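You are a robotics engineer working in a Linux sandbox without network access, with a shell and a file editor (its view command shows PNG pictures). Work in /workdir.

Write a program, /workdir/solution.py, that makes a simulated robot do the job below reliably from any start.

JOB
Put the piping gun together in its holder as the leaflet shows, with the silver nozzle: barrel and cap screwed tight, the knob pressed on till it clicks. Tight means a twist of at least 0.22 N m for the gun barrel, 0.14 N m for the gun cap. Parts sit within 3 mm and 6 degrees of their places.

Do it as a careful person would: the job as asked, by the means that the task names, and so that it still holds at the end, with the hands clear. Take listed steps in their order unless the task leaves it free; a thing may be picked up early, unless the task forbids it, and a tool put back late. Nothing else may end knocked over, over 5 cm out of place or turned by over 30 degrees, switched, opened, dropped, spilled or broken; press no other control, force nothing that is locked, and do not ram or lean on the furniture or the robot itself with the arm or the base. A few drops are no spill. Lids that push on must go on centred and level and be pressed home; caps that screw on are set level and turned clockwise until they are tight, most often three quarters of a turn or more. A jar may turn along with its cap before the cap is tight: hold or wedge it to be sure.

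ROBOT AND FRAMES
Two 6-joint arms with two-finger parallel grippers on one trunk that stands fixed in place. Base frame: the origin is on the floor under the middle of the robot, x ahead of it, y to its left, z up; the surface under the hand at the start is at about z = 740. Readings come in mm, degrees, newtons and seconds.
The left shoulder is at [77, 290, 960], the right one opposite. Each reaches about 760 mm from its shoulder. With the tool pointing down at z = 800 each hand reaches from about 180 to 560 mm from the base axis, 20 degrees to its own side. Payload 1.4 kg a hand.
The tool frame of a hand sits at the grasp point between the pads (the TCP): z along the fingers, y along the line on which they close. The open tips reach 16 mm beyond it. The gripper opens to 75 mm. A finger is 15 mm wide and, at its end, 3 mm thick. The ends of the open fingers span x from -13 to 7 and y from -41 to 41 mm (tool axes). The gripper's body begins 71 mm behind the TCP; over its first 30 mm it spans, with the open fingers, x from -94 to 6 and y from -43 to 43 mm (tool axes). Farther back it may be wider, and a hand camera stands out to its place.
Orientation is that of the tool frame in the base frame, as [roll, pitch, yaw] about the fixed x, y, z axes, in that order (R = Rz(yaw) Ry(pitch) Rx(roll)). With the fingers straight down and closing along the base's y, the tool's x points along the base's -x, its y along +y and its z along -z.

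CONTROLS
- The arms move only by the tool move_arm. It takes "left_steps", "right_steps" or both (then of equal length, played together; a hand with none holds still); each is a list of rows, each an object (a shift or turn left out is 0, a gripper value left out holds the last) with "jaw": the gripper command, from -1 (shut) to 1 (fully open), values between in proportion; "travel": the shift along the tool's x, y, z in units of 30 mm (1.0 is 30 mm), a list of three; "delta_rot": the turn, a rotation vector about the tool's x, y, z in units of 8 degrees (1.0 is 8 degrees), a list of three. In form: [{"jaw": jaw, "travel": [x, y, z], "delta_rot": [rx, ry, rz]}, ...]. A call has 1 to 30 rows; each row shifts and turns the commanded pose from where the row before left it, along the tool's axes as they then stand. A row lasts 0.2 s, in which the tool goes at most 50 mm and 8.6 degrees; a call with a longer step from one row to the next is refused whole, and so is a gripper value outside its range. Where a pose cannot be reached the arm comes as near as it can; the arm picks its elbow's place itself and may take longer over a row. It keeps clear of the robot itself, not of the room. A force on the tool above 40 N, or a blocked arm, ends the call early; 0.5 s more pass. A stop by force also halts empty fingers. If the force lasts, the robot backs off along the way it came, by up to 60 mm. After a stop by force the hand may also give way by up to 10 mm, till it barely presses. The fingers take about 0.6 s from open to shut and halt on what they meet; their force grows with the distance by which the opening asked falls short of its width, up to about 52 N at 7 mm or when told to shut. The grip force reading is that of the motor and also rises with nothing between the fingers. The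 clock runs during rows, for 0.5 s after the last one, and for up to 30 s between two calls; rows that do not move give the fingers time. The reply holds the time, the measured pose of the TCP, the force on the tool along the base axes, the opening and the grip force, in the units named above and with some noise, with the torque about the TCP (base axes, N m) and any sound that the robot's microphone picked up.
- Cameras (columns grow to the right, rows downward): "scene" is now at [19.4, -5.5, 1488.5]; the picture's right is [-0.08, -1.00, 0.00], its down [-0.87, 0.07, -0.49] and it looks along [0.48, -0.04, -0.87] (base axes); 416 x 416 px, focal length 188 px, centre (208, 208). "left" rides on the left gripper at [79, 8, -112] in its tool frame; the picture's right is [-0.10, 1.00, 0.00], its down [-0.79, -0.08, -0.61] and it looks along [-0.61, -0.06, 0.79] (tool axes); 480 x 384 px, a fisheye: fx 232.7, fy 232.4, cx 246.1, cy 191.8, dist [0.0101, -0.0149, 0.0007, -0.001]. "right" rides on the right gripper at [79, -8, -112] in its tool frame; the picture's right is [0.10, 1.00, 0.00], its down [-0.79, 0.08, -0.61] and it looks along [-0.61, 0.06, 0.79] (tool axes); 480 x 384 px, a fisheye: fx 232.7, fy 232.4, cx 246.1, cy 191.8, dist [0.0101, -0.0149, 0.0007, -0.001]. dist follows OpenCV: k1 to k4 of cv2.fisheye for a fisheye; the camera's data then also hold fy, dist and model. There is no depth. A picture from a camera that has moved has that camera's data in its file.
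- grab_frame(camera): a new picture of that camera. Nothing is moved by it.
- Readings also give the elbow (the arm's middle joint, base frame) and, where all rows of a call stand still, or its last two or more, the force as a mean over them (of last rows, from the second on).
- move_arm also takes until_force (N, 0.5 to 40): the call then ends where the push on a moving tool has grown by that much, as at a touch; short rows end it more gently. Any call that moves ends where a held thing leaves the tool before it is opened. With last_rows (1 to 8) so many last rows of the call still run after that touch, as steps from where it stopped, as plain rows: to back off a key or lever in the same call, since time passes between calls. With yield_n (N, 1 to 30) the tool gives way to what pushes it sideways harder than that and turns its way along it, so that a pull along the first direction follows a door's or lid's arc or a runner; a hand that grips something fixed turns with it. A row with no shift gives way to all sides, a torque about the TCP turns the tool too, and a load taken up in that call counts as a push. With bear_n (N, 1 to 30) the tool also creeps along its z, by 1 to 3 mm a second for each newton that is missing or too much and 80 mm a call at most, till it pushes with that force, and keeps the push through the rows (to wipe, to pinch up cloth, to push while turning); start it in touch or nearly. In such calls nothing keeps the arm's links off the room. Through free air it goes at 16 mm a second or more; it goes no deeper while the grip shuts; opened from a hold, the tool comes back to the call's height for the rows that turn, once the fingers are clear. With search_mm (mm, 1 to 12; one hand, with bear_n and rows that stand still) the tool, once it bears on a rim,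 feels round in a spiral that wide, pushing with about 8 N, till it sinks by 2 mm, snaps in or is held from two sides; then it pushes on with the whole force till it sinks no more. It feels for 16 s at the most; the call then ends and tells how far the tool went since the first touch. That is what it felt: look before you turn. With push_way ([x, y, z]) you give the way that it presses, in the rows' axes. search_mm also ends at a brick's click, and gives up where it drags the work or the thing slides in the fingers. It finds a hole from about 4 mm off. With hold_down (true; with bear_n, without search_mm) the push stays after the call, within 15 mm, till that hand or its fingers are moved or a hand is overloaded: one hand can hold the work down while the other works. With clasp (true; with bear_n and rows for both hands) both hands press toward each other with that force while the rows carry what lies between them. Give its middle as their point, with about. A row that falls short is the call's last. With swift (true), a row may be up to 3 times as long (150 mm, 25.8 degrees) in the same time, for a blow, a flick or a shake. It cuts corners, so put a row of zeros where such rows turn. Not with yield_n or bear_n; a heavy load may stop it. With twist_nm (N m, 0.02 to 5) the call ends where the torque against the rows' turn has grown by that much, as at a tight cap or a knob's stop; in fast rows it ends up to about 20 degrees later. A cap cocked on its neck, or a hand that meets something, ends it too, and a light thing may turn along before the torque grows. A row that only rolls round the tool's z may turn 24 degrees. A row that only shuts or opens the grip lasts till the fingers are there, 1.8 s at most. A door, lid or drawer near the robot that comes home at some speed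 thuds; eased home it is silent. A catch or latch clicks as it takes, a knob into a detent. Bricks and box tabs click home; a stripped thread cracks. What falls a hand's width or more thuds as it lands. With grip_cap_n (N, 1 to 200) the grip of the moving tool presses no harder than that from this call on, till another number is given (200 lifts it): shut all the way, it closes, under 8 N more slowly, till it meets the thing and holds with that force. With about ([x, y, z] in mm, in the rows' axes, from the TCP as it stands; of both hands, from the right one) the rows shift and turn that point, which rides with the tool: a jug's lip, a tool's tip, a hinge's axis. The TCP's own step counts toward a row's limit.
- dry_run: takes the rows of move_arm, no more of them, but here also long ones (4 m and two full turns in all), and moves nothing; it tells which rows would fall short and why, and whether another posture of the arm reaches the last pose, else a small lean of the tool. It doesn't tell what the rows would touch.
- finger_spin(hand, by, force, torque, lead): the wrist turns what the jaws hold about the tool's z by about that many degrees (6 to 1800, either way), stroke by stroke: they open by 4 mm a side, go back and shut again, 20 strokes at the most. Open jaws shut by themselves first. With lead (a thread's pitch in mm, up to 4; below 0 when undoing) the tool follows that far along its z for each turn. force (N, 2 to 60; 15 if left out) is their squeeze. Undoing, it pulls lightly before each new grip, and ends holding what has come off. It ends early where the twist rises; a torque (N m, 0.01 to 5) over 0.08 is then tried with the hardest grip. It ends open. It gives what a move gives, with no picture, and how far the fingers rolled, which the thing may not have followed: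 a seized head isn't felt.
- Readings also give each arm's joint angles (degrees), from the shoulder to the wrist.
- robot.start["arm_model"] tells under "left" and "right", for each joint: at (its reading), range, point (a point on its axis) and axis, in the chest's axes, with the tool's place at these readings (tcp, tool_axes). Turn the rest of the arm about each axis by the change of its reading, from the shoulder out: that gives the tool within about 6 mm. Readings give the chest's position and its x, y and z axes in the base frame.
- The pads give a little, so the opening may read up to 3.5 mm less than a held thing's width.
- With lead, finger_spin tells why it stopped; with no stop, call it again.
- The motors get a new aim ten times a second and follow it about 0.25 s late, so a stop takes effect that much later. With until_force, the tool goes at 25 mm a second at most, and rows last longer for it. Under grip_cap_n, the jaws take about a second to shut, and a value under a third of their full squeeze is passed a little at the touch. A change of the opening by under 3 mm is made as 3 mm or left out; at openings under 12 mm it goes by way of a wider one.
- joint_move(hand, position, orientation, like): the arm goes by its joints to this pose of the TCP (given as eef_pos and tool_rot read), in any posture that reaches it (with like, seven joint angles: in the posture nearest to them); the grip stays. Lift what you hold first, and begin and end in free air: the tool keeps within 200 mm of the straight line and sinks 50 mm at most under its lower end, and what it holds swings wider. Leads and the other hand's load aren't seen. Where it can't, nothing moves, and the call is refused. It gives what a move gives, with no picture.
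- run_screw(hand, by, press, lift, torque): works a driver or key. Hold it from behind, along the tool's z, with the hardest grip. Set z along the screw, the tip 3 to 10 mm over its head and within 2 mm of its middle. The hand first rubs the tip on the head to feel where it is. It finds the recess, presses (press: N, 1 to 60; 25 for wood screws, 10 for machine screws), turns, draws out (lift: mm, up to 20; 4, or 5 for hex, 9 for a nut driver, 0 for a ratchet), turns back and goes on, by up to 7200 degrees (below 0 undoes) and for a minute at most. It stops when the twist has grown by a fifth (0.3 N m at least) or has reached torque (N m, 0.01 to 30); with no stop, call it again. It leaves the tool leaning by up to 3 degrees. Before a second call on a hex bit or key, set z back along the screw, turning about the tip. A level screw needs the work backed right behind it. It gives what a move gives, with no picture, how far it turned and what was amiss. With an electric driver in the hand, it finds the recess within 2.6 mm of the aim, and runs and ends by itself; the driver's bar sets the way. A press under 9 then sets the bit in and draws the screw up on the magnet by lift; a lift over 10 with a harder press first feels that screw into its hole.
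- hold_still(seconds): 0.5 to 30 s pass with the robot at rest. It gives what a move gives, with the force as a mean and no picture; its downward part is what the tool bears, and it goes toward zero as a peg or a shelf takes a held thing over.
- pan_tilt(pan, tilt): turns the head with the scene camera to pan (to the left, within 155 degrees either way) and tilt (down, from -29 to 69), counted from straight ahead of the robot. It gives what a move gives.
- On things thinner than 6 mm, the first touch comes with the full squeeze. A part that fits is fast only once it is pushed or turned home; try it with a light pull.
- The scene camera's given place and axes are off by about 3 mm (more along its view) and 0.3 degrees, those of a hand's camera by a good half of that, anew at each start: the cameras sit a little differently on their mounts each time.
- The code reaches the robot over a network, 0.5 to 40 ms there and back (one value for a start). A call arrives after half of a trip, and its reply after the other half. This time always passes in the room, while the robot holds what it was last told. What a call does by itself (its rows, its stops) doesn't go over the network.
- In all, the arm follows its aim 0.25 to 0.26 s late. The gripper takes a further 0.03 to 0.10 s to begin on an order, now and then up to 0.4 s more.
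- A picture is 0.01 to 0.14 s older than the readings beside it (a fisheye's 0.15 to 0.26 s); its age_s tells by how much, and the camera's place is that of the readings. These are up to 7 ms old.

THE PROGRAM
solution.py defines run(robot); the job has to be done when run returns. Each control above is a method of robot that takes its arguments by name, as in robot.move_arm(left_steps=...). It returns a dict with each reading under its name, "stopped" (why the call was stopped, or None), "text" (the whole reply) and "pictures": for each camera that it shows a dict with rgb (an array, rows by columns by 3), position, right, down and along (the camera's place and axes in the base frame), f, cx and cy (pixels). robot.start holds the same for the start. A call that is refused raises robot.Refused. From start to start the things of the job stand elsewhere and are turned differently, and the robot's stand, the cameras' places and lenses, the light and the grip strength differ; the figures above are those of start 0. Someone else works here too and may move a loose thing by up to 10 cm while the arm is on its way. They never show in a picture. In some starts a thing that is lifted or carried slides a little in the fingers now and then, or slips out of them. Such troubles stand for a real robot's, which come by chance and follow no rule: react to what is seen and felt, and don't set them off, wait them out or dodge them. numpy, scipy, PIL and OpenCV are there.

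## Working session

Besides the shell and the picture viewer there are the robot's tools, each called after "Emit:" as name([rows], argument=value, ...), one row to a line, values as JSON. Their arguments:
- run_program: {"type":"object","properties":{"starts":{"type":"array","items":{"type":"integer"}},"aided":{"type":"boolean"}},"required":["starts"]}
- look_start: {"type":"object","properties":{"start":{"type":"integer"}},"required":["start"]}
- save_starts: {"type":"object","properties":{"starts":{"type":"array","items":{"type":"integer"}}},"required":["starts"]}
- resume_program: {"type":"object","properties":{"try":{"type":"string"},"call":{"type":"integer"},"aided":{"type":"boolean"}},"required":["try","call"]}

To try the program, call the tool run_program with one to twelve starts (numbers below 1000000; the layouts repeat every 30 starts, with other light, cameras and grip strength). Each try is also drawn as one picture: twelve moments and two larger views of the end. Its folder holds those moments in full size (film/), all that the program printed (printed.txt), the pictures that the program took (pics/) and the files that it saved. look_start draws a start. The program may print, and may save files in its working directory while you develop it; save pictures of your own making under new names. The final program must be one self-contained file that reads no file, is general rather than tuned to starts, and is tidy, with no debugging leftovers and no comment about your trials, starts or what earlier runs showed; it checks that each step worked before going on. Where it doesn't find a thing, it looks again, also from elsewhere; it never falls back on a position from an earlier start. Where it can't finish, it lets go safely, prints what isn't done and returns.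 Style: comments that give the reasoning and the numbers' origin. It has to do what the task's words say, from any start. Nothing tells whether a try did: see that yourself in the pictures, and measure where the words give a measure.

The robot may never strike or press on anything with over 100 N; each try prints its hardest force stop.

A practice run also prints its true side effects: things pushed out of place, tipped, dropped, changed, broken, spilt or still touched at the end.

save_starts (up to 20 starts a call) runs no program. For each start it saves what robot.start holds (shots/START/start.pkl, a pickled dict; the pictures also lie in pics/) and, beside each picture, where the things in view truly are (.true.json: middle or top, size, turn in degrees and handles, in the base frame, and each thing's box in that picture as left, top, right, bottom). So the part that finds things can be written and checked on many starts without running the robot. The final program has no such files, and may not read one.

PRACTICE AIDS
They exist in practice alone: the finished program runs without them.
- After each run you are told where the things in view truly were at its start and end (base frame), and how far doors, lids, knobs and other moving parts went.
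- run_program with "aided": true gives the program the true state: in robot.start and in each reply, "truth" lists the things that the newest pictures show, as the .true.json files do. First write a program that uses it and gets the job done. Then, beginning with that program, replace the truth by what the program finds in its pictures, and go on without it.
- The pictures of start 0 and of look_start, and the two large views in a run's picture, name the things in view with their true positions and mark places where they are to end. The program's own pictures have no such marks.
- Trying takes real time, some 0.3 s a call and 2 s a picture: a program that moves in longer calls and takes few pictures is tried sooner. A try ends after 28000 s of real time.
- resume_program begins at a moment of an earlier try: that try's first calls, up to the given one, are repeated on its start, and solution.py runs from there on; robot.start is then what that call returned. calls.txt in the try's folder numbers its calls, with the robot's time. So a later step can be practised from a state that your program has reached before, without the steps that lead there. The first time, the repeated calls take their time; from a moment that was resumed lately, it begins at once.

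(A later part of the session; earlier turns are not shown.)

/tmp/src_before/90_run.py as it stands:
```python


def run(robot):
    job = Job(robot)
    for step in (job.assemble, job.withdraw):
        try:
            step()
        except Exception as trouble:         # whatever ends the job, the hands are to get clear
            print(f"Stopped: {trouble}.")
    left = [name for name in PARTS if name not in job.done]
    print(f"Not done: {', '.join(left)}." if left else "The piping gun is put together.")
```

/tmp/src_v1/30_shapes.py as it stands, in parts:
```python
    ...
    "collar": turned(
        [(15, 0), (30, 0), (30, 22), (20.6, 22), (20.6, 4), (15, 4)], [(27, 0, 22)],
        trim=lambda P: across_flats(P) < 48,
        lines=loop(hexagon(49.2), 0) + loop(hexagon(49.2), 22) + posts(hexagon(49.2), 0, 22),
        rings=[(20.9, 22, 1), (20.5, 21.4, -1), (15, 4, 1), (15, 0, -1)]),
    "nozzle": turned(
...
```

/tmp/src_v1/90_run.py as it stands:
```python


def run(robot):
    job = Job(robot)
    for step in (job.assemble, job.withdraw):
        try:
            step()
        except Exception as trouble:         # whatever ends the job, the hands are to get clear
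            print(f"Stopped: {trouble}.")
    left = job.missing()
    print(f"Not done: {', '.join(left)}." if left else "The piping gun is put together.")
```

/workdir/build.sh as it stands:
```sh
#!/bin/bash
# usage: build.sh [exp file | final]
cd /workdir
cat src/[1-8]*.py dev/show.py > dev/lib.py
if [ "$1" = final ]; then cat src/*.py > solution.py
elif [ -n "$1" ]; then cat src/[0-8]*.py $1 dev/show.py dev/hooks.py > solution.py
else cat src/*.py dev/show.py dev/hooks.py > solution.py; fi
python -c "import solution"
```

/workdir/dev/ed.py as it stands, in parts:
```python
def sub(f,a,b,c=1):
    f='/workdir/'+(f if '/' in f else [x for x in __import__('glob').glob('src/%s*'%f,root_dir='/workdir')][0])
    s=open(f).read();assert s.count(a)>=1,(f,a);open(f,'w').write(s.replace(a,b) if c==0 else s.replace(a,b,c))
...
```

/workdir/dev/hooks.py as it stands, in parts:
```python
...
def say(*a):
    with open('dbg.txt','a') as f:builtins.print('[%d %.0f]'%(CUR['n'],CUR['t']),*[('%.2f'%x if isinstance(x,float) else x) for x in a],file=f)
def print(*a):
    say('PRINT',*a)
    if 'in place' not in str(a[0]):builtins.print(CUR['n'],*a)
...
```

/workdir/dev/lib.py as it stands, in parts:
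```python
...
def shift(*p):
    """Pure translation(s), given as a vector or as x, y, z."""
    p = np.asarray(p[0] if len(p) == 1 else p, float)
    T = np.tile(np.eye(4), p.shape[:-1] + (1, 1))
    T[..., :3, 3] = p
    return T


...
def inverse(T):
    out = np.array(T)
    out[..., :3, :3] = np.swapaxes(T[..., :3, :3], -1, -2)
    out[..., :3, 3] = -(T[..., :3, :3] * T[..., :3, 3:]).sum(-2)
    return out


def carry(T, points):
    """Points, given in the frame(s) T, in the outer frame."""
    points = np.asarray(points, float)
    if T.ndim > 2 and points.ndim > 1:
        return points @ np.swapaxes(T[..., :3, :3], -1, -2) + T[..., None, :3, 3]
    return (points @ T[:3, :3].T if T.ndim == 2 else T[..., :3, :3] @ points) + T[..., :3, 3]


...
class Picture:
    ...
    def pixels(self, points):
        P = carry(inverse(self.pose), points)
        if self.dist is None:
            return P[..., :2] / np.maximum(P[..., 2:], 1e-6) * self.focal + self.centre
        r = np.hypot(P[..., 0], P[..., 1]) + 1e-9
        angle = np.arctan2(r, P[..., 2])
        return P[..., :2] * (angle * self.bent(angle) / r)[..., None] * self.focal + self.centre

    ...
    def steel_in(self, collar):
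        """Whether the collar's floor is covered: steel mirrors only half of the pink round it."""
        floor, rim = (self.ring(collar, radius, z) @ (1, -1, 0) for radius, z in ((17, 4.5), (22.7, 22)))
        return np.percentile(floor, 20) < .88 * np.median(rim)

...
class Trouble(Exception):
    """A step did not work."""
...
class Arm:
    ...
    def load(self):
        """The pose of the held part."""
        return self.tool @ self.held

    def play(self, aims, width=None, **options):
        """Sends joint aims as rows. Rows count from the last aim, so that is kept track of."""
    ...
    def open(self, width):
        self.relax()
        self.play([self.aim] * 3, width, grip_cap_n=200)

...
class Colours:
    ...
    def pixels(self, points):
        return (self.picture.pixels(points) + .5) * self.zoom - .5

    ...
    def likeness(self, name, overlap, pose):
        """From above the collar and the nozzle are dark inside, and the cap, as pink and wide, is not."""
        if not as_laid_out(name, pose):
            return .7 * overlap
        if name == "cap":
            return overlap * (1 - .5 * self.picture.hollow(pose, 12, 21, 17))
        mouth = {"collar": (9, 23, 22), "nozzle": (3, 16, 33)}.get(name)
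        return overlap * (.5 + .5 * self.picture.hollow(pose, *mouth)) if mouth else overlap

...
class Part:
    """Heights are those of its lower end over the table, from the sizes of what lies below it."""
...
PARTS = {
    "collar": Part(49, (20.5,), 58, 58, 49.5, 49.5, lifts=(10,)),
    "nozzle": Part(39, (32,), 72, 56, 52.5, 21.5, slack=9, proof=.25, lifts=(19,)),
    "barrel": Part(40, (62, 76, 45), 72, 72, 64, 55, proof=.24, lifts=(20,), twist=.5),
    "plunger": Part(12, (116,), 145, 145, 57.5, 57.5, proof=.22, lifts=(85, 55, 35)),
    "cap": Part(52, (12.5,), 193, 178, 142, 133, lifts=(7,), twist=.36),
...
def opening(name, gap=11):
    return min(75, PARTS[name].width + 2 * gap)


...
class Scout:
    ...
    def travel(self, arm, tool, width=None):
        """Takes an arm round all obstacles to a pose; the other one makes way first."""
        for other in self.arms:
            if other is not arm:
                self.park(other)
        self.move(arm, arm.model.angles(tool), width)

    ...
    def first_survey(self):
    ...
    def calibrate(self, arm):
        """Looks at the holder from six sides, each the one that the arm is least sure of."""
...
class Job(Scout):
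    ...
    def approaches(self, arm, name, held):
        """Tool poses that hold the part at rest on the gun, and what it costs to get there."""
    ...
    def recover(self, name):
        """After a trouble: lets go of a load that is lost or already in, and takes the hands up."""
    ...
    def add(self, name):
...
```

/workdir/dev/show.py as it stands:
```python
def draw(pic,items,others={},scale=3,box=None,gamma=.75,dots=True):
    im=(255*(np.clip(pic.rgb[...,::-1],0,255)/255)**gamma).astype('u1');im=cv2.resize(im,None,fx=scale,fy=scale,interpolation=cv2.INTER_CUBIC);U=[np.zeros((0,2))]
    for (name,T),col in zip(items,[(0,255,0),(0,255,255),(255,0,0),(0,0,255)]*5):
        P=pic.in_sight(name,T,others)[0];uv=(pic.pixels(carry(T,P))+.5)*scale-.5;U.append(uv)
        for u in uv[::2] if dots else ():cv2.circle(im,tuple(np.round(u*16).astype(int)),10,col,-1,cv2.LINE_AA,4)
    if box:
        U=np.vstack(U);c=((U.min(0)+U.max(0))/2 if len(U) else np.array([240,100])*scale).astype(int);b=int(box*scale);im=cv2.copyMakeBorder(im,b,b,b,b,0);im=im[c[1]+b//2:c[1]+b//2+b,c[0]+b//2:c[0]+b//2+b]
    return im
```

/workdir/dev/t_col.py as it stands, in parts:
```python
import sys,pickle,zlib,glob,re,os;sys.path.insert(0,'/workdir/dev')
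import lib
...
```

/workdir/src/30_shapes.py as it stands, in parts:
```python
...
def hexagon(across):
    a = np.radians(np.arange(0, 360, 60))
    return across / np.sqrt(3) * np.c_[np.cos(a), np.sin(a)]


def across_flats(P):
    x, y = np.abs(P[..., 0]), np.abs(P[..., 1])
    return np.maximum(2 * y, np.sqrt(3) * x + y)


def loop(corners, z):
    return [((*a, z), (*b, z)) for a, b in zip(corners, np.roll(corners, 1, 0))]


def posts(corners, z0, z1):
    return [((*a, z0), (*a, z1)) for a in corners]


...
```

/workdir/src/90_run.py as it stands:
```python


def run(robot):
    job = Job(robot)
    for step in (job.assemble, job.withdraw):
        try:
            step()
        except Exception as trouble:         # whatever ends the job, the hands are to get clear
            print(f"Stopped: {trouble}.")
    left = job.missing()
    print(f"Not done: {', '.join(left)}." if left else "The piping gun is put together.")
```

```bash
cd /workdir && cp /tmp/src_v1/30_shapes.py src/30_shapes.py && PYTHONPATH=dev python - <<'E'
from ed import *
sub('30','''        [(15, 0), (30, 0), (30, 22), (20.6, 22), (20.6, 4), (15, 4)], [(27, 0, 22)],
        trim=lambda P: across_flats(P) < 48,
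        lines=loop(hexagon(49.2), 0) + loop(hexagon(49.2), 22) + posts(hexagon(49.2), 0, 22),
        rings=[(20.9, 22, 1), (20.5, 21.4, -1), (15, 4, 1), (15, 0, -1)]),''',
'''        [(15, 0), (30, 0), (30, 23.6), (22.4, 23.6), (20.6, 22.9), (20.6, 4), (15, 4)], [(27, 0, 23.6)],
        trim=lambda P: across_flats(P) < 48,
        lines=loop(hexagon(49), 0) + loop(hexagon(49), 23.6) + posts(hexagon(49), 0, 23.6),
        rings=[(22.4, 23.6, 1), (20.5, 22.9, -1), (15, 4, 1), (15, 0, -1)]),''')
sub('80','''"collar": Part(49, (20.5,), 58, 58, 49.5, 49.5, lifts=(10,)),''','''"collar": Part(49, (21,), 58, 58, 48.7, 48.7, lifts=(10,)),''')
sub('40','''for radius, z in ((17, 4.5), (22.7, 22)))''','''for radius, z in ((17, 5.5), (22.9, 23.6)))''')
sub('60','''{"collar": (9, 23, 22),''','''{"collar": (9, 23, 23),''')
E
grep -n '"collar"' src/*.py | cut -c1-150; cat > exp/dropgun.py <<'E'

# ======== experiment: drop each part once, close to the gun
_put_on=Job.put_on
DROPPED=set()
def put_on_drop(s,arm):
    name=arm.holds
    if name in DROPPED:return _put_on(s,arm)
    DROPPED.add(name);rng=np.random.default_rng(int(abs(arm.q).sum()*1000))
    part=PARTS[name];tools,cost=s.approaches(arm,name,arm.held)
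    if cost.min()==np.inf:return _put_on(s,arm)
    a=rng.uniform(0,6.28);r=rng.uniform(0,25)
    s.travel(arm,shift(r*np.cos(a),r*np.sin(a),part.clear+20-part.rest)@tools[cost.argmin()])
    say('DROP',name,(inverse(s.places['holder'])@arm.load)[:3,3].round(),'r',r)
    arm.play([arm.aim]*4,opening(name,6),grip_cap_n=200)
    raise Trouble('test drop of the %s at %.0f'%(name,r))
Job.put_on=put_on_drop
def assemble(self):
        self.first_survey()
        for arm in self.arms:
            self.calibrate(arm)
        for name in PARTS:
            for attempt in range(5):
                try:
                    if attempt:
                        self.recover(name)
                    self.add(name)
                    print(f"The {name} is in place.")
                    break
                except (Trouble, self.robot.Refused) as trouble:
                    print(f"Trouble: {trouble}.")
            else:
                raise Trouble(f"the {name} could not be fitted")
Job.assemble=assemble
E
cat src/90_run.py >> exp/dropgun.py; ./build.sh exp/dropgun.py; grep -l "left the tool" runs/0[2-5]*/printed.txt | wc -l; for d in $(grep -l "left the tool" runs/0[2-5]*/dbg.txt 2>/dev/null); do python - "$d" <<'E'
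import sys,re,pickle,numpy as np
d=sys.argv[1][:-8];L=open(sys.argv[1]).read().split('\n')
try:D=pickle.load(open(d+'/log.pkl','rb'))
except Exception:sys.exit()
for l in L:
    if '!!' in l and 'left the tool' in l:
        n=int(l[1:].split()[0]);m=[e for e in D['log'] if e['kind']=='move' and e['n']==n]
        if m and m[0]['holds']:
            T=m[0]['tool']@m[0]['held'];print(d[-12:],m[0]['holds'],'from gun %.0f z %.0f'%(np.hypot(*(T-D['bench']['places']['holder'])[:2,3]),T[2,3]-740),end=' | ')
E
done
```

```text
src/30_shapes.py:114:    "collar": turned(
src/60_survey.py:7:TINT = {"holder": "dark", "collar": "pink", "nozzle": "grey", "barrel": "white",
src/60_survey.py:10:RIMS = {"collar": [(24.5, 0)], "nozzle": [(5.6, 23.3)], "barrel": [(20, 0)], "plunger": [(17, -4.7)],
src/60_survey.py:13:TOPPLES = {"collar": 102, "nozzle": 108, "cap": 102, "knob": 102}
src/60_survey.py:207:        mouth = {"collar": (9, 23, 23), "nozzle": (3, 16, 33)}.get(name)
src/80_job.py:22:    "collar": Part(49, (21,), 58, 58, 48.7, 48.7, lifts=(10,)),
src/80_job.py:31:MOUTHS = {"collar": (18, 24.5, True), "cap": (17, 23.5, False), "knob": (2, 9, False)}
src/80_job.py:75:    return turn(2, np.arange(0, 360, 60 if name == "collar" else 10))
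src/80_job.py:268:        turns = (-5, 0, 5) if is_lying(guess) else range(0, 60, 6) if name == "collar" else (0,)
src/80_job.py:399:        there = fit.score > part.proof and (name != "nozzle" or picture.steel_in(self.places["collar"]))
src/80_job.py:431:        if is_lying(pose) and name != "collar":
src/80_job.py:610:        if arm.holds == "collar":
src/80_job.py:627:        room = (self.bench.distances(carry(tools, balls[:, :3]))["collar"] - balls[:, 3]).min(1)
19
s/025_start8 barrel from gun 176 z 60 | /028_start79 barrel from gun 204 z 64 | /028_start85 barrel from gun 304 z 58 | /029_start98 collar from gun 108 z 104 | 031_start121 barrel from gun 124 z 77 | 031_start123 barrel from gun 110 z 64 | 032_start153 barrel from gun 233 z 115 | /032_start67 cap from gun 208 z 43 | 035_start239 nozzle from gun 123 z 42 | 036_start239 nozzle from gun 75 z 71 | 036_start239 nozzle from gun 77 z 72 | 036_start239 nozzle from gun 73 z 78 | 036_start239 nozzle from gun 74 z 72 | 036_start239 nozzle from gun 72 z 73 | 036_start239 nozzle from gun 72 z 76 | 037_start234 nozzle from gun 255 z 72 | 037_start234 nozzle from gun 254 z 69 | 037_start234 nozzle from gun 258 z 71 | 037_start234 nozzle from gun 257 z 72 | 037_start234 nozzle from gun 258 z 70 | 039_start239 nozzle from gun 286 z 70 | 039_start239 nozzle from gun 306 z 73 | 039_start239 nozzle from gun 309 z 74 | 045_start302 barrel from gun 240 z 69 | 045_start309 nozzle from gun 14 z 96 | 049_start338 nozzle from gun 103 z 46 | 049_start340 barrel from gun 167 z 59 | 049_start341 nozzle from gun 152 z 42 | 
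```

Emit:
run_program(starts=[358,359,360,361,362,363,364,365,366,367], aided=true)

```text
start 358: the program ran to its end; ended at 466 s after 224 calls; force stops 0; side effects: none; picture: runs/056_start358/film.png
truly, at the start (base frame, mm): gun collar middle [269.0, -77.0, 752.0], turned 138.0 degrees; round nozzle middle [345.0, -41.0, 757.0], turned -8.0 degrees; gun plunger middle [396.0, -402.0, 807.0], turned 6.0 degrees; dose sleeve middle [382.0, -334.0, 751.0], turned 83.0 degrees; gun barrel middle [462.0, 23.0, 760.0], turned 84.0 degrees; gun cap middle [433.0, -209.0, 749.0], turned -121.0 degrees; gun knob middle [288.0, -266.0, 752.0], turned 22.0 degrees; star nozzle middle [375.0, 54.0, 762.0], turned -90.0 degrees; nozzle block middle [375.0, 90.0, 750.0], turned -90.0 degrees; leaflet middle [653.0, -105.0, 873.0], turned -97.0 degrees
truly, at the end (base frame, mm): gun collar middle [386.0, -94.0, 809.0], turned 117.0 degrees; round nozzle middle [345.0, -41.0, 757.0], turned -8.0 degrees; gun plunger middle [396.0, -402.0, 807.0], turned 6.0 degrees; dose sleeve middle [382.0, -334.0, 751.0], turned 83.0 degrees; gun barrel middle [462.0, 23.0, 760.0], turned 84.0 degrees; gun cap middle [433.0, -209.0, 749.0], turned -121.0 degrees; gun knob middle [288.0, -266.0, 752.0], turned 22.0 degrees; thumb nut middle [280.0, 535.0, 748.0], turned -90.0 degrees; thumb nut middle [280.0, 475.0, 748.0], turned -90.0 degrees; mill crank middle [290.0, 390.0, 749.0], turned 0.0 degrees; long shaft roller middle [403.0, 432.0, 770.0], turned 16.0 degrees; roller rest middle [445.0, 455.0, 747.0], turned -90.0 degrees; short shaft roller middle [487.0, 455.0, 770.0], turned 1.0 degrees; flour drawer middle [315.0, 820.0, 761.0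], turned -90.0 degrees
67 Trouble: test drop of the collar at 4.
102 Trouble: the collar is nowhere to be seen.
136 Trouble: the collar is nowhere to be seen.
185 Trouble: the collar is nowhere to be seen.
220 Trouble: the collar is nowhere to be seen.
220 Stopped: the collar could not be fitted.
224 Not done: collar, nozzle, barrel, plunger, cap, sleeve, knob.

start 359: the program ran to its end; ended at 527 s after 253 calls; force stops 0; side effects: none; picture: runs/056_start359/film.png
truly, at the start (base frame, mm): gun collar middle [227.0, 260.0, 752.0], turned 168.0 degrees; round nozzle middle [269.0, 63.0, 757.0], turned 25.0 degrees; gun plunger middle [260.0, 172.0, 807.0], turned -2.0 degrees; dose sleeve middle [559.0, 140.0, 751.0], turned 56.0 degrees; gun barrel middle [457.0, 24.0, 760.0], turned -99.0 degrees; gun cap middle [448.0, -89.0, 749.0], turned 115.0 degrees; gun knob middle [519.0, -64.0, 752.0], turned -170.0 degrees; star nozzle middle [375.0, 254.0, 762.0], turned -90.0 degrees; nozzle block middle [375.0, 290.0, 750.0], turned -90.0 degrees; mill crank middle [290.0, 590.0, 749.0], turned 0.0 degrees; leaflet middle [704.0, 21.0, 873.0], turned -95.0 degrees
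truly, at the end (base frame, mm): gun collar middle [396.0, 123.0, 811.0], turned 130.0 degrees; round nozzle middle [269.0, 63.0, 757.0], turned 25.0 degrees; gun plunger middle [260.0, 172.0, 807.0], turned -2.0 degrees; dose sleeve middle [559.0, 140.0, 751.0], turned 56.0 degrees; gun barrel middle [457.0, 24.0, 760.0], turned -99.0 degrees; gun cap middle [448.0, -89.0, 749.0], turned 115.0 degrees; gun knob middle [519.0, -64.0, 752.0], turned -170.0 degrees; mill crank middle [290.0, 590.0, 749.0], turned 0.0 degrees; thumb nut middle [280.0, 675.0, 748.0], turned -90.0 degrees; long shaft roller middle [403.0, 632.0, 770.0], turned 16.0 degrees; thumb nut middle [280.0, 735.0, 748.0], turned -90.0 degrees; nozzle block middle [375.0, 290.0, 750.0], turned -90.0 degrees; star nozzle middle [375.0, 254.0, 762.0], turned -90.0 degrees; roller rest middle [445.0, 655.0, 747.0], turned -90.0 degrees; short shaft roller middle [487.0, 655.0, 770.0], turned 1.0 degrees
66 Trouble: test drop of the collar at 19.
118 Trouble: the collar is no longer there.
158 Trouble: the collar is nowhere to be seen.
206 Trouble: the collar is nowhere to be seen.
249 Trouble: the collar is nowhere to be seen.
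249 Stopped: the collar could not be fitted.
253 Not done: collar, nozzle, barrel, plunger, cap, sleeve, knob.

start 360: the program ran to its end; ended at 499 s after 214 calls; force stops 0; side effects: none; picture: runs/056_start360/film.png
truly, at the start (base frame, mm): gun collar middle [531.0, 153.0, 752.0], turned -13.0 degrees; round nozzle middle [599.0, 1.0, 757.0], turned -54.0 degrees; gun plunger middle [312.0, -96.0, 807.0], turned -128.0 degrees; dose sleeve middle [398.0, -134.0, 751.0], turned -141.0 degrees; gun barrel middle [290.0, 85.0, 760.0], turned -85.0 degrees; gun cap middle [374.0, -243.0, 749.0], turned 12.0 degrees; gun knob middle [538.0, -53.0, 752.0], turned -97.0 degrees; star nozzle middle [425.0, 154.0, 762.0], turned -90.0 degrees; nozzle block middle [425.0, 190.0, 750.0], turned -90.0 degrees; mill crank middle [340.0, 490.0, 749.0], turned 0.0 degrees
truly, at the end (base frame, mm): gun collar middle [428.0, 0.0, 808.0], turned -27.0 degrees; round nozzle middle [599.0, 1.0, 757.0], turned -54.0 degrees; gun plunger middle [312.0, -96.0, 807.0], turned -128.0 degrees; dose sleeve middle [398.0, -134.0, 751.0], turned -141.0 degrees; gun barrel middle [290.0, 85.0, 760.0], turned -85.0 degrees; gun cap middle [374.0, -243.0, 749.0], turned 12.0 degrees; gun knob middle [538.0, -53.0, 752.0], turned -97.0 degrees; thumb nut middle [330.0, 575.0, 748.0], turned -90.0 degrees; mill crank middle [340.0, 490.0, 749.0], turned 0.0 degrees; thumb nut middle [330.0, 635.0, 748.0], turned -90.0 degrees; long shaft roller middle [453.0, 532.0, 770.0], turned 16.0 degrees; roller rest middle [495.0, 555.0, 747.0], turned -90.0 degrees; short shaft roller middle [537.0, 555.0, 770.0], turned 1.0 degrees; nozzle block middle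 [425.0, 190.0, 750.0], turned -90.0 degrees
66 Trouble: test drop of the collar at 10.
103 Trouble: the collar is nowhere to be seen.
137 Trouble: the collar is nowhere to be seen.
174 Trouble: the collar is nowhere to be seen.
210 Trouble: the collar is nowhere to be seen.
210 Stopped: the collar could not be fitted.
214 Not done: collar, nozzle, barrel, plunger, cap, sleeve, knob.

start 361: the program ran to its end; ended at 540 s after 244 calls; force stops 0; side effects: none; picture: runs/056_start361/film.png
truly, at the start (base frame, mm): gun collar middle [217.0, 272.0, 752.0], turned 170.0 degrees; round nozzle middle [509.0, -23.0, 757.0], turned 4.0 degrees; gun plunger middle [281.0, -94.0, 807.0], turned -115.0 degrees; dose sleeve middle [270.0, -40.0, 751.0], turned 147.0 degrees; gun barrel middle [463.0, -159.0, 760.0], turned 36.0 degrees; gun cap middle [344.0, -234.0, 749.0], turned 108.0 degrees; gun knob middle [289.0, 146.0, 752.0], turned -38.0 degrees; star nozzle middle [375.0, 204.0, 762.0], turned -90.0 degrees; nozzle block middle [375.0, 240.0, 750.0], turned -90.0 degrees; leaflet middle [697.0, 108.0, 873.0], turned -90.0 degrees; mill crank middle [290.0, 540.0, 749.0], turned 0.0 degrees
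truly, at the end (base frame, mm): gun collar middle [369.0, 31.0, 811.0], turned 150.0 degrees; round nozzle middle [509.0, -23.0, 757.0], turned 4.0 degrees; gun plunger middle [281.0, -94.0, 807.0], turned -115.0 degrees; dose sleeve middle [270.0, -40.0, 751.0], turned 147.0 degrees; gun barrel middle [463.0, -159.0, 760.0], turned 36.0 degrees; gun cap middle [344.0, -234.0, 749.0], turned 108.0 degrees; gun knob middle [289.0, 146.0, 752.0], turned -38.0 degrees; mill crank middle [290.0, 540.0, 749.0], turned 0.0 degrees; thumb nut middle [280.0, 625.0, 748.0], turned -90.0 degrees; long shaft roller middle [403.0, 582.0, 770.0], turned 16.0 degrees; thumb nut middle [280.0, 685.0, 748.0], turned -90.0 degrees; roller rest middle [445.0, 605.0, 747.0], turned -90.0 degrees; short shaft roller middle [487.0, 605.0, 770.0], turned 1.0 degrees; nozzle block middle [375.0, 240.0, 750.0], turned -90.0 degrees; star nozzle middle [375.0, 204.0, 762.0], turned -90.0 degrees
64 Trouble: test drop of the collar at 25.
94 Trouble: the collar is no longer there.
143 Trouble: the collar is nowhere to be seen.
191 Trouble: the collar is nowhere to be seen.
240 Trouble: the collar is nowhere to be seen.
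240 Stopped: the collar could not be fitted.
244 Not done: collar, nozzle, barrel, plunger, cap, sleeve, knob.

start 362: the program ran to its end; ended at 466 s after 201 calls; force stops 0; side effects: none; picture: runs/056_start362/film.png
truly, at the start (base frame, mm): gun collar middle [373.0, -8.0, 752.0], turned 73.0 degrees; round nozzle middle [576.0, 298.0, 757.0], turned -15.0 degrees; gun plunger middle [437.0, -147.0, 807.0], turned 70.0 degrees; dose sleeve middle [283.0, -126.0, 751.0], turned -35.0 degrees; gun barrel middle [360.0, 206.0, 760.0], turned -125.0 degrees; gun cap middle [573.0, 93.0, 749.0], turned -10.0 degrees; gun knob middle [370.0, -184.0, 752.0], turned -70.0 degrees; mill crank middle [390.0, 490.0, 749.0], turned 0.0 degrees; thumb nut middle [380.0, 575.0, 748.0], turned -90.0 degrees; thumb nut middle [380.0, 635.0, 748.0], turned -90.0 degrees; long shaft roller middle [503.0, 532.0, 770.0], turned 16.0 degrees; roller rest middle [545.0, 555.0, 747.0], turned -90.0 degrees; short shaft roller middle [587.0, 555.0, 770.0], turned 1.0 degrees; nozzle block middle [475.0, 190.0, 750.0], turned -90.0 degrees; star nozzle middle [475.0, 154.0, 762.0], turned -90.0 degrees
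truly, at the end (base frame, mm): gun collar middle [485.0, -2.0, 813.0], turned 0.0 degrees; round nozzle middle [576.0, 298.0, 757.0], turned -15.0 degrees; gun plunger middle [437.0, -147.0, 807.0], turned 70.0 degrees; dose sleeve middle [283.0, -126.0, 751.0], turned -35.0 degrees; gun barrel middle [360.0, 206.0, 760.0], turned -125.0 degrees; gun cap middle [573.0, 93.0, 749.0], turned -10.0 degrees; gun knob middle [370.0, -184.0, 752.0], turned -70.0 degrees; mill crank middle [390.0, 490.0, 749.0], turned 0.0 degrees; thumb nut middle [380.0, 575.0, 748.0], turned -90.0 degrees; thumb nut middle [380.0, 635.0, 748.0], turned -90.0 degrees; long shaft roller middle [503.0, 532.0, 770.0], turned 16.0 degrees; roller rest middle [545.0, 555.0, 747.0], turned -90.0 degrees; short shaft roller middle [587.0, 555.0, 770.0], turned 1.0 degrees
67 Trouble: test drop of the collar at 12.
99 Trouble: the collar is nowhere to be seen.
131 Trouble: the collar is nowhere to be seen.
164 Trouble: the collar is nowhere to be seen.
197 Trouble: the collar is nowhere to be seen.
197 Stopped: the collar could not be fitted.
201 Not done: collar, nozzle, barrel, plunger, cap, sleeve, knob.

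start 363: the program ran to its end; ended at 560 s after 238 calls; force stops 0; side effects: none; picture: runs/056_start363/film.png
truly, at the start (base frame, mm): gun collar middle [289.0, 327.0, 752.0], turned -89.0 degrees; round nozzle middle [257.0, -18.0, 757.0], turned -74.0 degrees; gun plunger middle [463.0, -245.0, 807.0], turned 172.0 degrees; dose sleeve middle [222.0, -92.0, 751.0], turned 59.0 degrees; gun barrel middle [529.0, 105.0, 760.0], turned 64.0 degrees; gun cap middle [402.0, -128.0, 749.0], turned -121.0 degrees; gun knob middle [280.0, 187.0, 752.0], turned 20.0 degrees; star nozzle middle [375.0, 204.0, 762.0], turned -90.0 degrees; nozzle block middle [375.0, 240.0, 750.0], turned -90.0 degrees; mill crank middle [290.0, 540.0, 749.0], turned 0.0 degrees; long shaft roller middle [403.0, 582.0, 770.0], turned 16.0 degrees; leaflet middle [711.0, 86.0, 873.0], turned -86.0 degrees; roller rest middle [445.0, 605.0, 747.0], turned -90.0 degrees; short shaft roller middle [487.0, 605.0, 770.0], turned 1.0 degrees; thumb nut middle [280.0, 625.0, 748.0], turned -90.0 degrees
truly, at the end (base frame, mm): gun collar middle [382.0, 44.0, 808.0], turned -85.0 degrees; round nozzle middle [257.0, -18.0, 757.0], turned -74.0 degrees; gun plunger middle [463.0, -245.0, 807.0], turned 172.0 degrees; dose sleeve middle [222.0, -92.0, 751.0], turned 59.0 degrees; gun barrel middle [529.0, 105.0, 760.0], turned 64.0 degrees; gun cap middle [402.0, -128.0, 749.0], turned -121.0 degrees; gun knob middle [280.0, 187.0, 752.0], turned 20.0 degrees; mill crank middle [290.0, 540.0, 749.0], turned 0.0 degrees; thumb nut middle [280.0, 625.0, 748.0], turned -90.0 degrees; long shaft roller middle [403.0, 582.0, 770.0], turned 16.0 degrees; thumb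 nut middle [280.0, 685.0, 748.0], turned -90.0 degrees; roller rest middle [445.0, 605.0, 747.0], turned -90.0 degrees; short shaft roller middle [487.0, 605.0, 770.0], turned 1.0 degrees; nozzle block middle [375.0, 240.0, 750.0], turned -90.0 degrees; star nozzle middle [375.0, 204.0, 762.0], turned -90.0 degrees
65 Trouble: test drop of the collar at 8.
114 Trouble: the collar is nowhere to be seen.
151 Trouble: the collar is nowhere to be seen.
193 Trouble: the collar is nowhere to be seen.
234 Trouble: the collar is nowhere to be seen.
234 Stopped: the collar could not be fitted.
238 Not done: collar, nozzle, barrel, plunger, cap, sleeve, knob.

start 364: the program ran to its end; ended at 448 s after 207 calls; force stops 0; side effects: none; picture: runs/056_start364/film.png
truly, at the start (base frame, mm): gun collar middle [294.0, 83.0, 752.0], turned -58.0 degrees; round nozzle middle [525.0, 166.0, 757.0], turned -180.0 degrees; gun plunger middle [583.0, 40.0, 807.0], turned 57.0 degrees; dose sleeve middle [365.0, 102.0, 751.0], turned -136.0 degrees; gun barrel middle [399.0, -90.0, 760.0], turned -151.0 degrees; gun cap middle [542.0, -197.0, 749.0], turned 71.0 degrees; gun knob middle [311.0, -234.0, 752.0], turned -17.0 degrees; star nozzle middle [425.0, 204.0, 762.0], turned -90.0 degrees; nozzle block middle [425.0, 240.0, 750.0], turned -90.0 degrees
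truly, at the end (base frame, mm): gun collar middle [418.0, 50.0, 811.0], turned -19.0 degrees; round nozzle middle [525.0, 166.0, 757.0], turned -180.0 degrees; gun plunger middle [583.0, 40.0, 807.0], turned 57.0 degrees; dose sleeve middle [365.0, 102.0, 751.0], turned -136.0 degrees; gun barrel middle [399.0, -90.0, 760.0], turned -151.0 degrees; gun cap middle [542.0, -197.0, 749.0], turned 71.0 degrees; gun knob middle [311.0, -234.0, 752.0], turned -17.0 degrees; mill crank middle [340.0, 540.0, 749.0], turned 0.0 degrees; thumb nut middle [330.0, 625.0, 748.0], turned -90.0 degrees; thumb nut middle [330.0, 685.0, 748.0], turned -90.0 degrees; long shaft roller middle [453.0, 582.0, 770.0], turned 16.0 degrees; roller rest middle [495.0, 605.0, 747.0], turned -90.0 degrees; short shaft roller middle [537.0, 605.0, 770.0], turned 1.0 degrees; nozzle block middle [425.0, 240.0, 750.0], turned -90.0 degrees; star nozzle middle [425.0, 204.0, 762.0], turned -90.0 degrees
65 Trouble: test drop of the collar at 1.
100 Trouble: the collar is nowhere to be seen.
134 Trouble: the collar is nowhere to be seen.
169 Trouble: the collar is nowhere to be seen.
203 Trouble: the collar is nowhere to be seen.
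203 Stopped: the collar could not be fitted.
207 Not done: collar, nozzle, barrel, plunger, cap, sleeve, knob.

start 365: the program ran to its end; ended at 463 s after 217 calls; force stops 0; side effects: none; picture: runs/056_start365/film.png
truly, at the start (base frame, mm): gun collar middle [473.0, 388.0, 752.0], turned 59.0 degrees; round nozzle middle [256.0, 192.0, 757.0], turned -68.0 degrees; gun plunger middle [524.0, 190.0, 807.0], turned -43.0 degrees; dose sleeve middle [507.0, -226.0, 751.0], turned -170.0 degrees; gun barrel middle [418.0, -23.0, 760.0], turned 22.0 degrees; gun cap middle [502.0, -72.0, 749.0], turned -131.0 degrees; gun knob middle [521.0, 109.0, 752.0], turned 130.0 degrees; star nozzle middle [375.0, 204.0, 762.0], turned -90.0 degrees; nozzle block middle [375.0, 240.0, 750.0], turned -90.0 degrees; mill crank middle [290.0, 540.0, 749.0], turned 0.0 degrees; long shaft roller middle [403.0, 582.0, 770.0], turned 16.0 degrees; thumb nut middle [280.0, 625.0, 748.0], turned -90.0 degrees; roller rest middle [445.0, 605.0, 747.0], turned -90.0 degrees; short shaft roller middle [487.0, 605.0, 770.0], turned 1.0 degrees
truly, at the end (base frame, mm): gun collar middle [390.0, 57.0, 809.0], turned -34.0 degrees; round nozzle middle [256.0, 192.0, 757.0], turned -68.0 degrees; gun plunger middle [524.0, 190.0, 807.0], turned -43.0 degrees; dose sleeve middle [507.0, -226.0, 751.0], turned -170.0 degrees; gun barrel middle [418.0, -23.0, 760.0], turned 22.0 degrees; gun cap middle [502.0, -72.0, 749.0], turned -131.0 degrees; gun knob middle [521.0, 109.0, 752.0], turned 130.0 degrees; mill crank middle [290.0, 540.0, 749.0], turned 0.0 degrees; thumb nut middle [280.0, 625.0, 748.0], turned -90.0 degrees; long shaft roller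 middle [403.0, 582.0, 770.0], turned 16.0 degrees; thumb nut middle [280.0, 685.0, 748.0], turned -90.0 degrees; roller rest middle [445.0, 605.0, 747.0], turned -90.0 degrees; short shaft roller middle [487.0, 605.0, 770.0], turned 1.0 degrees; nozzle block middle [375.0, 240.0, 750.0], turned -90.0 degrees; star nozzle middle [375.0, 204.0, 762.0], turned -90.0 degrees
66 Trouble: test drop of the collar at 14.
104 Trouble: the collar is nowhere to be seen.
139 Trouble: the collar is nowhere to be seen.
176 Trouble: the collar is nowhere to be seen.
213 Trouble: the collar is nowhere to be seen.
213 Stopped: the collar could not be fitted.
217 Not done: collar, nozzle, barrel, plunger, cap, sleeve, knob.

start 366: the program ran to its end; ended at 1312 s after 856 calls; force stops 0; side effects: none; picture: runs/056_start366/film.png
truly, at the start (base frame, mm): gun collar middle [259.0, 166.0, 752.0], turned -59.0 degrees; round nozzle middle [587.0, 93.0, 757.0], turned 11.0 degrees; gun plunger middle [295.0, -152.0, 807.0], turned 18.0 degrees; dose sleeve middle [408.0, -85.0, 751.0], turned -145.0 degrees; gun barrel middle [565.0, -38.0, 760.0], turned 59.0 degrees; gun cap middle [526.0, -134.0, 749.0], turned 13.0 degrees; gun knob middle [261.0, 25.0, 752.0], turned 96.0 degrees; star nozzle middle [425.0, 154.0, 762.0], turned -90.0 degrees; nozzle block middle [425.0, 190.0, 750.0], turned -90.0 degrees
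truly, at the end (base frame, mm): gun collar middle [435.0, 0.0, 802.0], turned -32.0 degrees; dose sleeve middle [434.0, 0.0, 902.0], turned -57.0 degrees; gun barrel middle [435.0, 0.0, 840.0], turned 77.0 degrees; gun cap middle [435.0, 0.0, 882.0], turned 11.0 degrees; gun knob middle [435.0, 1.0, 935.0], turned -21.0 degrees; thumb nut middle [330.0, 575.0, 748.0], turned -90.0 degrees; mill crank middle [340.0, 490.0, 749.0], turned 0.0 degrees; thumb nut middle [330.0, 635.0, 748.0], turned -90.0 degrees; long shaft roller middle [453.0, 532.0, 770.0], turned 16.0 degrees; roller rest middle [495.0, 555.0, 747.0], turned -90.0 degrees; short shaft roller middle [537.0, 555.0, 770.0], turned 1.0 degrees; nozzle block middle [425.0, 190.0, 750.0], turned -90.0 degrees
65 Trouble: test drop of the collar at 19.
102 Trouble: the collar is nowhere to be seen.
129 Trouble: test drop of the nozzle at 15.
161 Trouble: test drop of the barrel at 6.
367 Trouble: test drop of the plunger at 17.
459 Trouble: the pose is out of the arm's reach.
645 Trouble: test drop of the sleeve at 3.
736 Trouble: test drop of the knob at 15.
781 Trouble: the knob has to be taken anew.
856 The piping gun is put together.

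start 367: the program ran to its end; ended at 470 s after 219 calls; force stops 0; side effects: none; picture: runs/056_start367/film.png
truly, at the start (base frame, mm): gun collar middle [226.0, 4.0, 752.0], turned 164.0 degrees; round nozzle middle [237.0, -82.0, 757.0], turned 139.0 degrees; gun plunger middle [546.0, -50.0, 807.0], turned -179.0 degrees; dose sleeve middle [528.0, -148.0, 751.0], turned 116.0 degrees; gun barrel middle [444.0, -11.0, 760.0], turned 101.0 degrees; gun cap middle [432.0, -193.0, 749.0], turned 106.0 degrees; gun knob middle [562.0, -248.0, 752.0], turned 5.0 degrees; star nozzle middle [375.0, 104.0, 762.0], turned -90.0 degrees; nozzle block middle [375.0, 140.0, 750.0], turned -90.0 degrees; mill crank middle [290.0, 440.0, 749.0], turned 0.0 degrees
truly, at the end (base frame, mm): gun collar middle [392.0, -50.0, 809.0], turned -150.0 degrees; round nozzle middle [237.0, -82.0, 757.0], turned 139.0 degrees; gun plunger middle [546.0, -50.0, 807.0], turned -179.0 degrees; dose sleeve middle [528.0, -148.0, 751.0], turned 116.0 degrees; gun barrel middle [444.0, -11.0, 760.0], turned 101.0 degrees; gun cap middle [432.0, -193.0, 749.0], turned 106.0 degrees; gun knob middle [562.0, -248.0, 752.0], turned 5.0 degrees; thumb nut middle [280.0, 525.0, 748.0], turned -90.0 degrees; mill crank middle [290.0, 440.0, 749.0], turned 0.0 degrees; thumb nut middle [280.0, 585.0, 748.0], turned -90.0 degrees; long shaft roller middle [403.0, 482.0, 770.0], turned 16.0 degrees; roller rest middle [445.0, 505.0, 747.0], turned -90.0 degrees; short shaft roller middle [487.0, 505.0, 770.0], turned 1.0 degrees
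71 Trouble: test drop of the collar at 13.
107 Trouble: the collar is nowhere to be seen.
144 Trouble: the collar is nowhere to be seen.
179 Trouble: the collar is nowhere to be seen.
214 Trouble: the collar is nowhere to be seen.
214 Stopped: the collar could not be fitted.
219 Not done: collar, nozzle, barrel, plunger, cap, sleeve, knob.
```

```bash
cd /workdir && python - <<'E'
import sys,pickle,zlib,glob;sys.path.insert(0,'/workdir/dev')
from lib import *
ims=[]
for d in sorted(glob.glob('runs/056_*')):
    D=pickle.load(open(d+'/log.pkl','rb'));H=D['bench']['places']['holder']
    n0=int(open(d+'/printed.txt').read().split()[0])
    n=min(k for k in D['pics'] if k>n0 and D['pics'][k]['camera']!='scene');P=D['pics'][n]
    t=P['truth'];t=t['things'] if isinstance(t,dict) else t;t=[x for x in t if x['name']=='gun collar']
    p=Picture(P);c=p.pixels(carry(H,60*Z));o=np.clip(np.round(c-60).astype(int),0,999)
    im=cv2.resize((255*(p.rgb[o[1]:o[1]+120,o[0]:o[0]+120]/255)**.7).astype('u1'),(280,280),interpolation=cv2.INTER_CUBIC)[...,::-1].copy()
    cv2.putText(im,'%s %d tilt %s'%(d[-3:],n,t and t[0]['tilt']),(4,16),0,.5,(0,255,255),1);ims.append(im)
cv2.imwrite('v/a.png',np.vstack([np.hstack(ims[:5]),np.hstack(ims[5:])]))
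E
sed -i "s/^DROPPED=set()/DROPPED={'collar'}/" exp/dropgun.py; ./build.sh exp/dropgun.py
```

```text
(no output)
```

View /workdir/v/a.png

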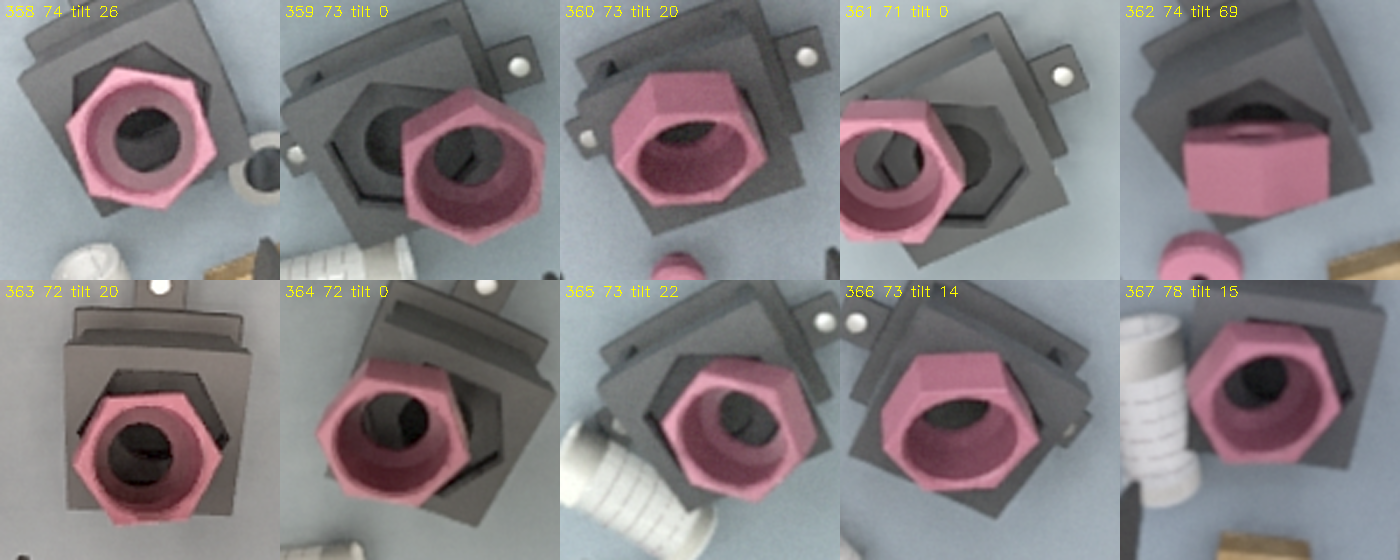

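```bash
cd /workdir && ls && ls runs | tail -5 && wc -l src/*.py && cat build.sh && diff -r /tmp/src_v1 src | head -150
```

```text
build.sh
dev
ev.sh
exp
final_v1.py.txt
kin0.py
mont.py
pics
pr.sh
runs
shots
solution.py
src
start0
v
056_start363
056_start364
056_start365
056_start366
056_start367
    14 src/00_head.py
   115 src/10_geometry.py
    64 src/20_kinematics.py
   146 src/30_shapes.py
   190 src/40_camera.py
   283 src/50_arm.py
   230 src/60_survey.py
   182 src/70_bench.py
   834 src/80_job.py
    11 src/90_run.py
  2069 total
#!/bin/bash
# usage: build.sh [exp file | final]
cd /workdir
cat src/[1-8]*.py dev/show.py > dev/lib.py
if [ "$1" = final ]; then cat src/*.py > solution.py
elif [ -n "$1" ]; then cat src/[0-8]*.py $1 dev/show.py dev/hooks.py > solution.py
else cat src/*.py dev/show.py dev/hooks.py > solution.py; fi
python -c "import solution"
diff -r /tmp/src_v1/30_shapes.py src/30_shapes.py
115c115
<         [(15, 0), (30, 0), (30, 22), (20.6, 22), (20.6, 4), (15, 4)], [(27, 0, 22)],
---
>         [(15, 0), (30, 0), (30, 23.6), (22.4, 23.6), (20.6, 22.9), (20.6, 4), (15, 4)], [(27, 0, 23.6)],
117,118c117,118
<         lines=loop(hexagon(49.2), 0) + loop(hexagon(49.2), 22) + posts(hexagon(49.2), 0, 22),
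<         rings=[(20.9, 22, 1), (20.5, 21.4, -1), (15, 4, 1), (15, 0, -1)]),
---
>         lines=loop(hexagon(49), 0) + loop(hexagon(49), 23.6) + posts(hexagon(49), 0, 23.6),
>         rings=[(22.4, 23.6, 1), (20.5, 22.9, -1), (15, 4, 1), (15, 0, -1)]),
diff -r /tmp/src_v1/40_camera.py src/40_camera.py
181c181
<         floor, rim = (self.ring(collar, radius, z) @ (1, -1, 0) for radius, z in ((17, 4.5), (22.7, 22)))
---
>         floor, rim = (self.ring(collar, radius, z) @ (1, -1, 0) for radius, z in ((17, 5.5), (22.9, 23.6)))
diff -r /tmp/src_v1/60_survey.py src/60_survey.py
207c207
<         mouth = {"collar": (9, 23, 22), "nozzle": (3, 16, 33)}.get(name)
---
>         mouth = {"collar": (9, 23, 23), "nozzle": (3, 16, 33)}.get(name)
diff -r /tmp/src_v1/80_job.py src/80_job.py
20c20
< # In the leaflet's order. The nozzle is let go where the fingers meet the collar, its tip in the hole.
---
> # In the leaflet's order. The nozzle is let go with the fingers over the collar and its tip at the hole.
22c22
<     "collar": Part(49, (19.5,), 58, 58, 50, 50, lifts=(10,)),
---
>     "collar": Part(49, (21,), 58, 58, 48.7, 48.7, lifts=(10,)),
623a624,631
>     def hover(self, arm, tool):
>         """Stops 4 mm short of the collar: fingers that open on its rim catch in its mouth and lift it."""
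>         balls, tools = finger_balls(arm.span), shift(np.outer(np.arange(15), Z)) @ tool
>         room = (self.bench.distances(carry(tools, balls[:, :3]))["collar"] - balls[:, 3]).min(1)
>         tool = tools[np.minimum(room, 4).argmax()]
>         arm.settle(tool, within=.8, height=1.5)
>         return norm(arm.miss(tool, PINCH)[:2]) < 1.5         # the mouth's chamfer catches nearly 3 mm
> 
625a634,635
>         if arm.holds == "nozzle":
>             return self.hover(arm, tool)
```

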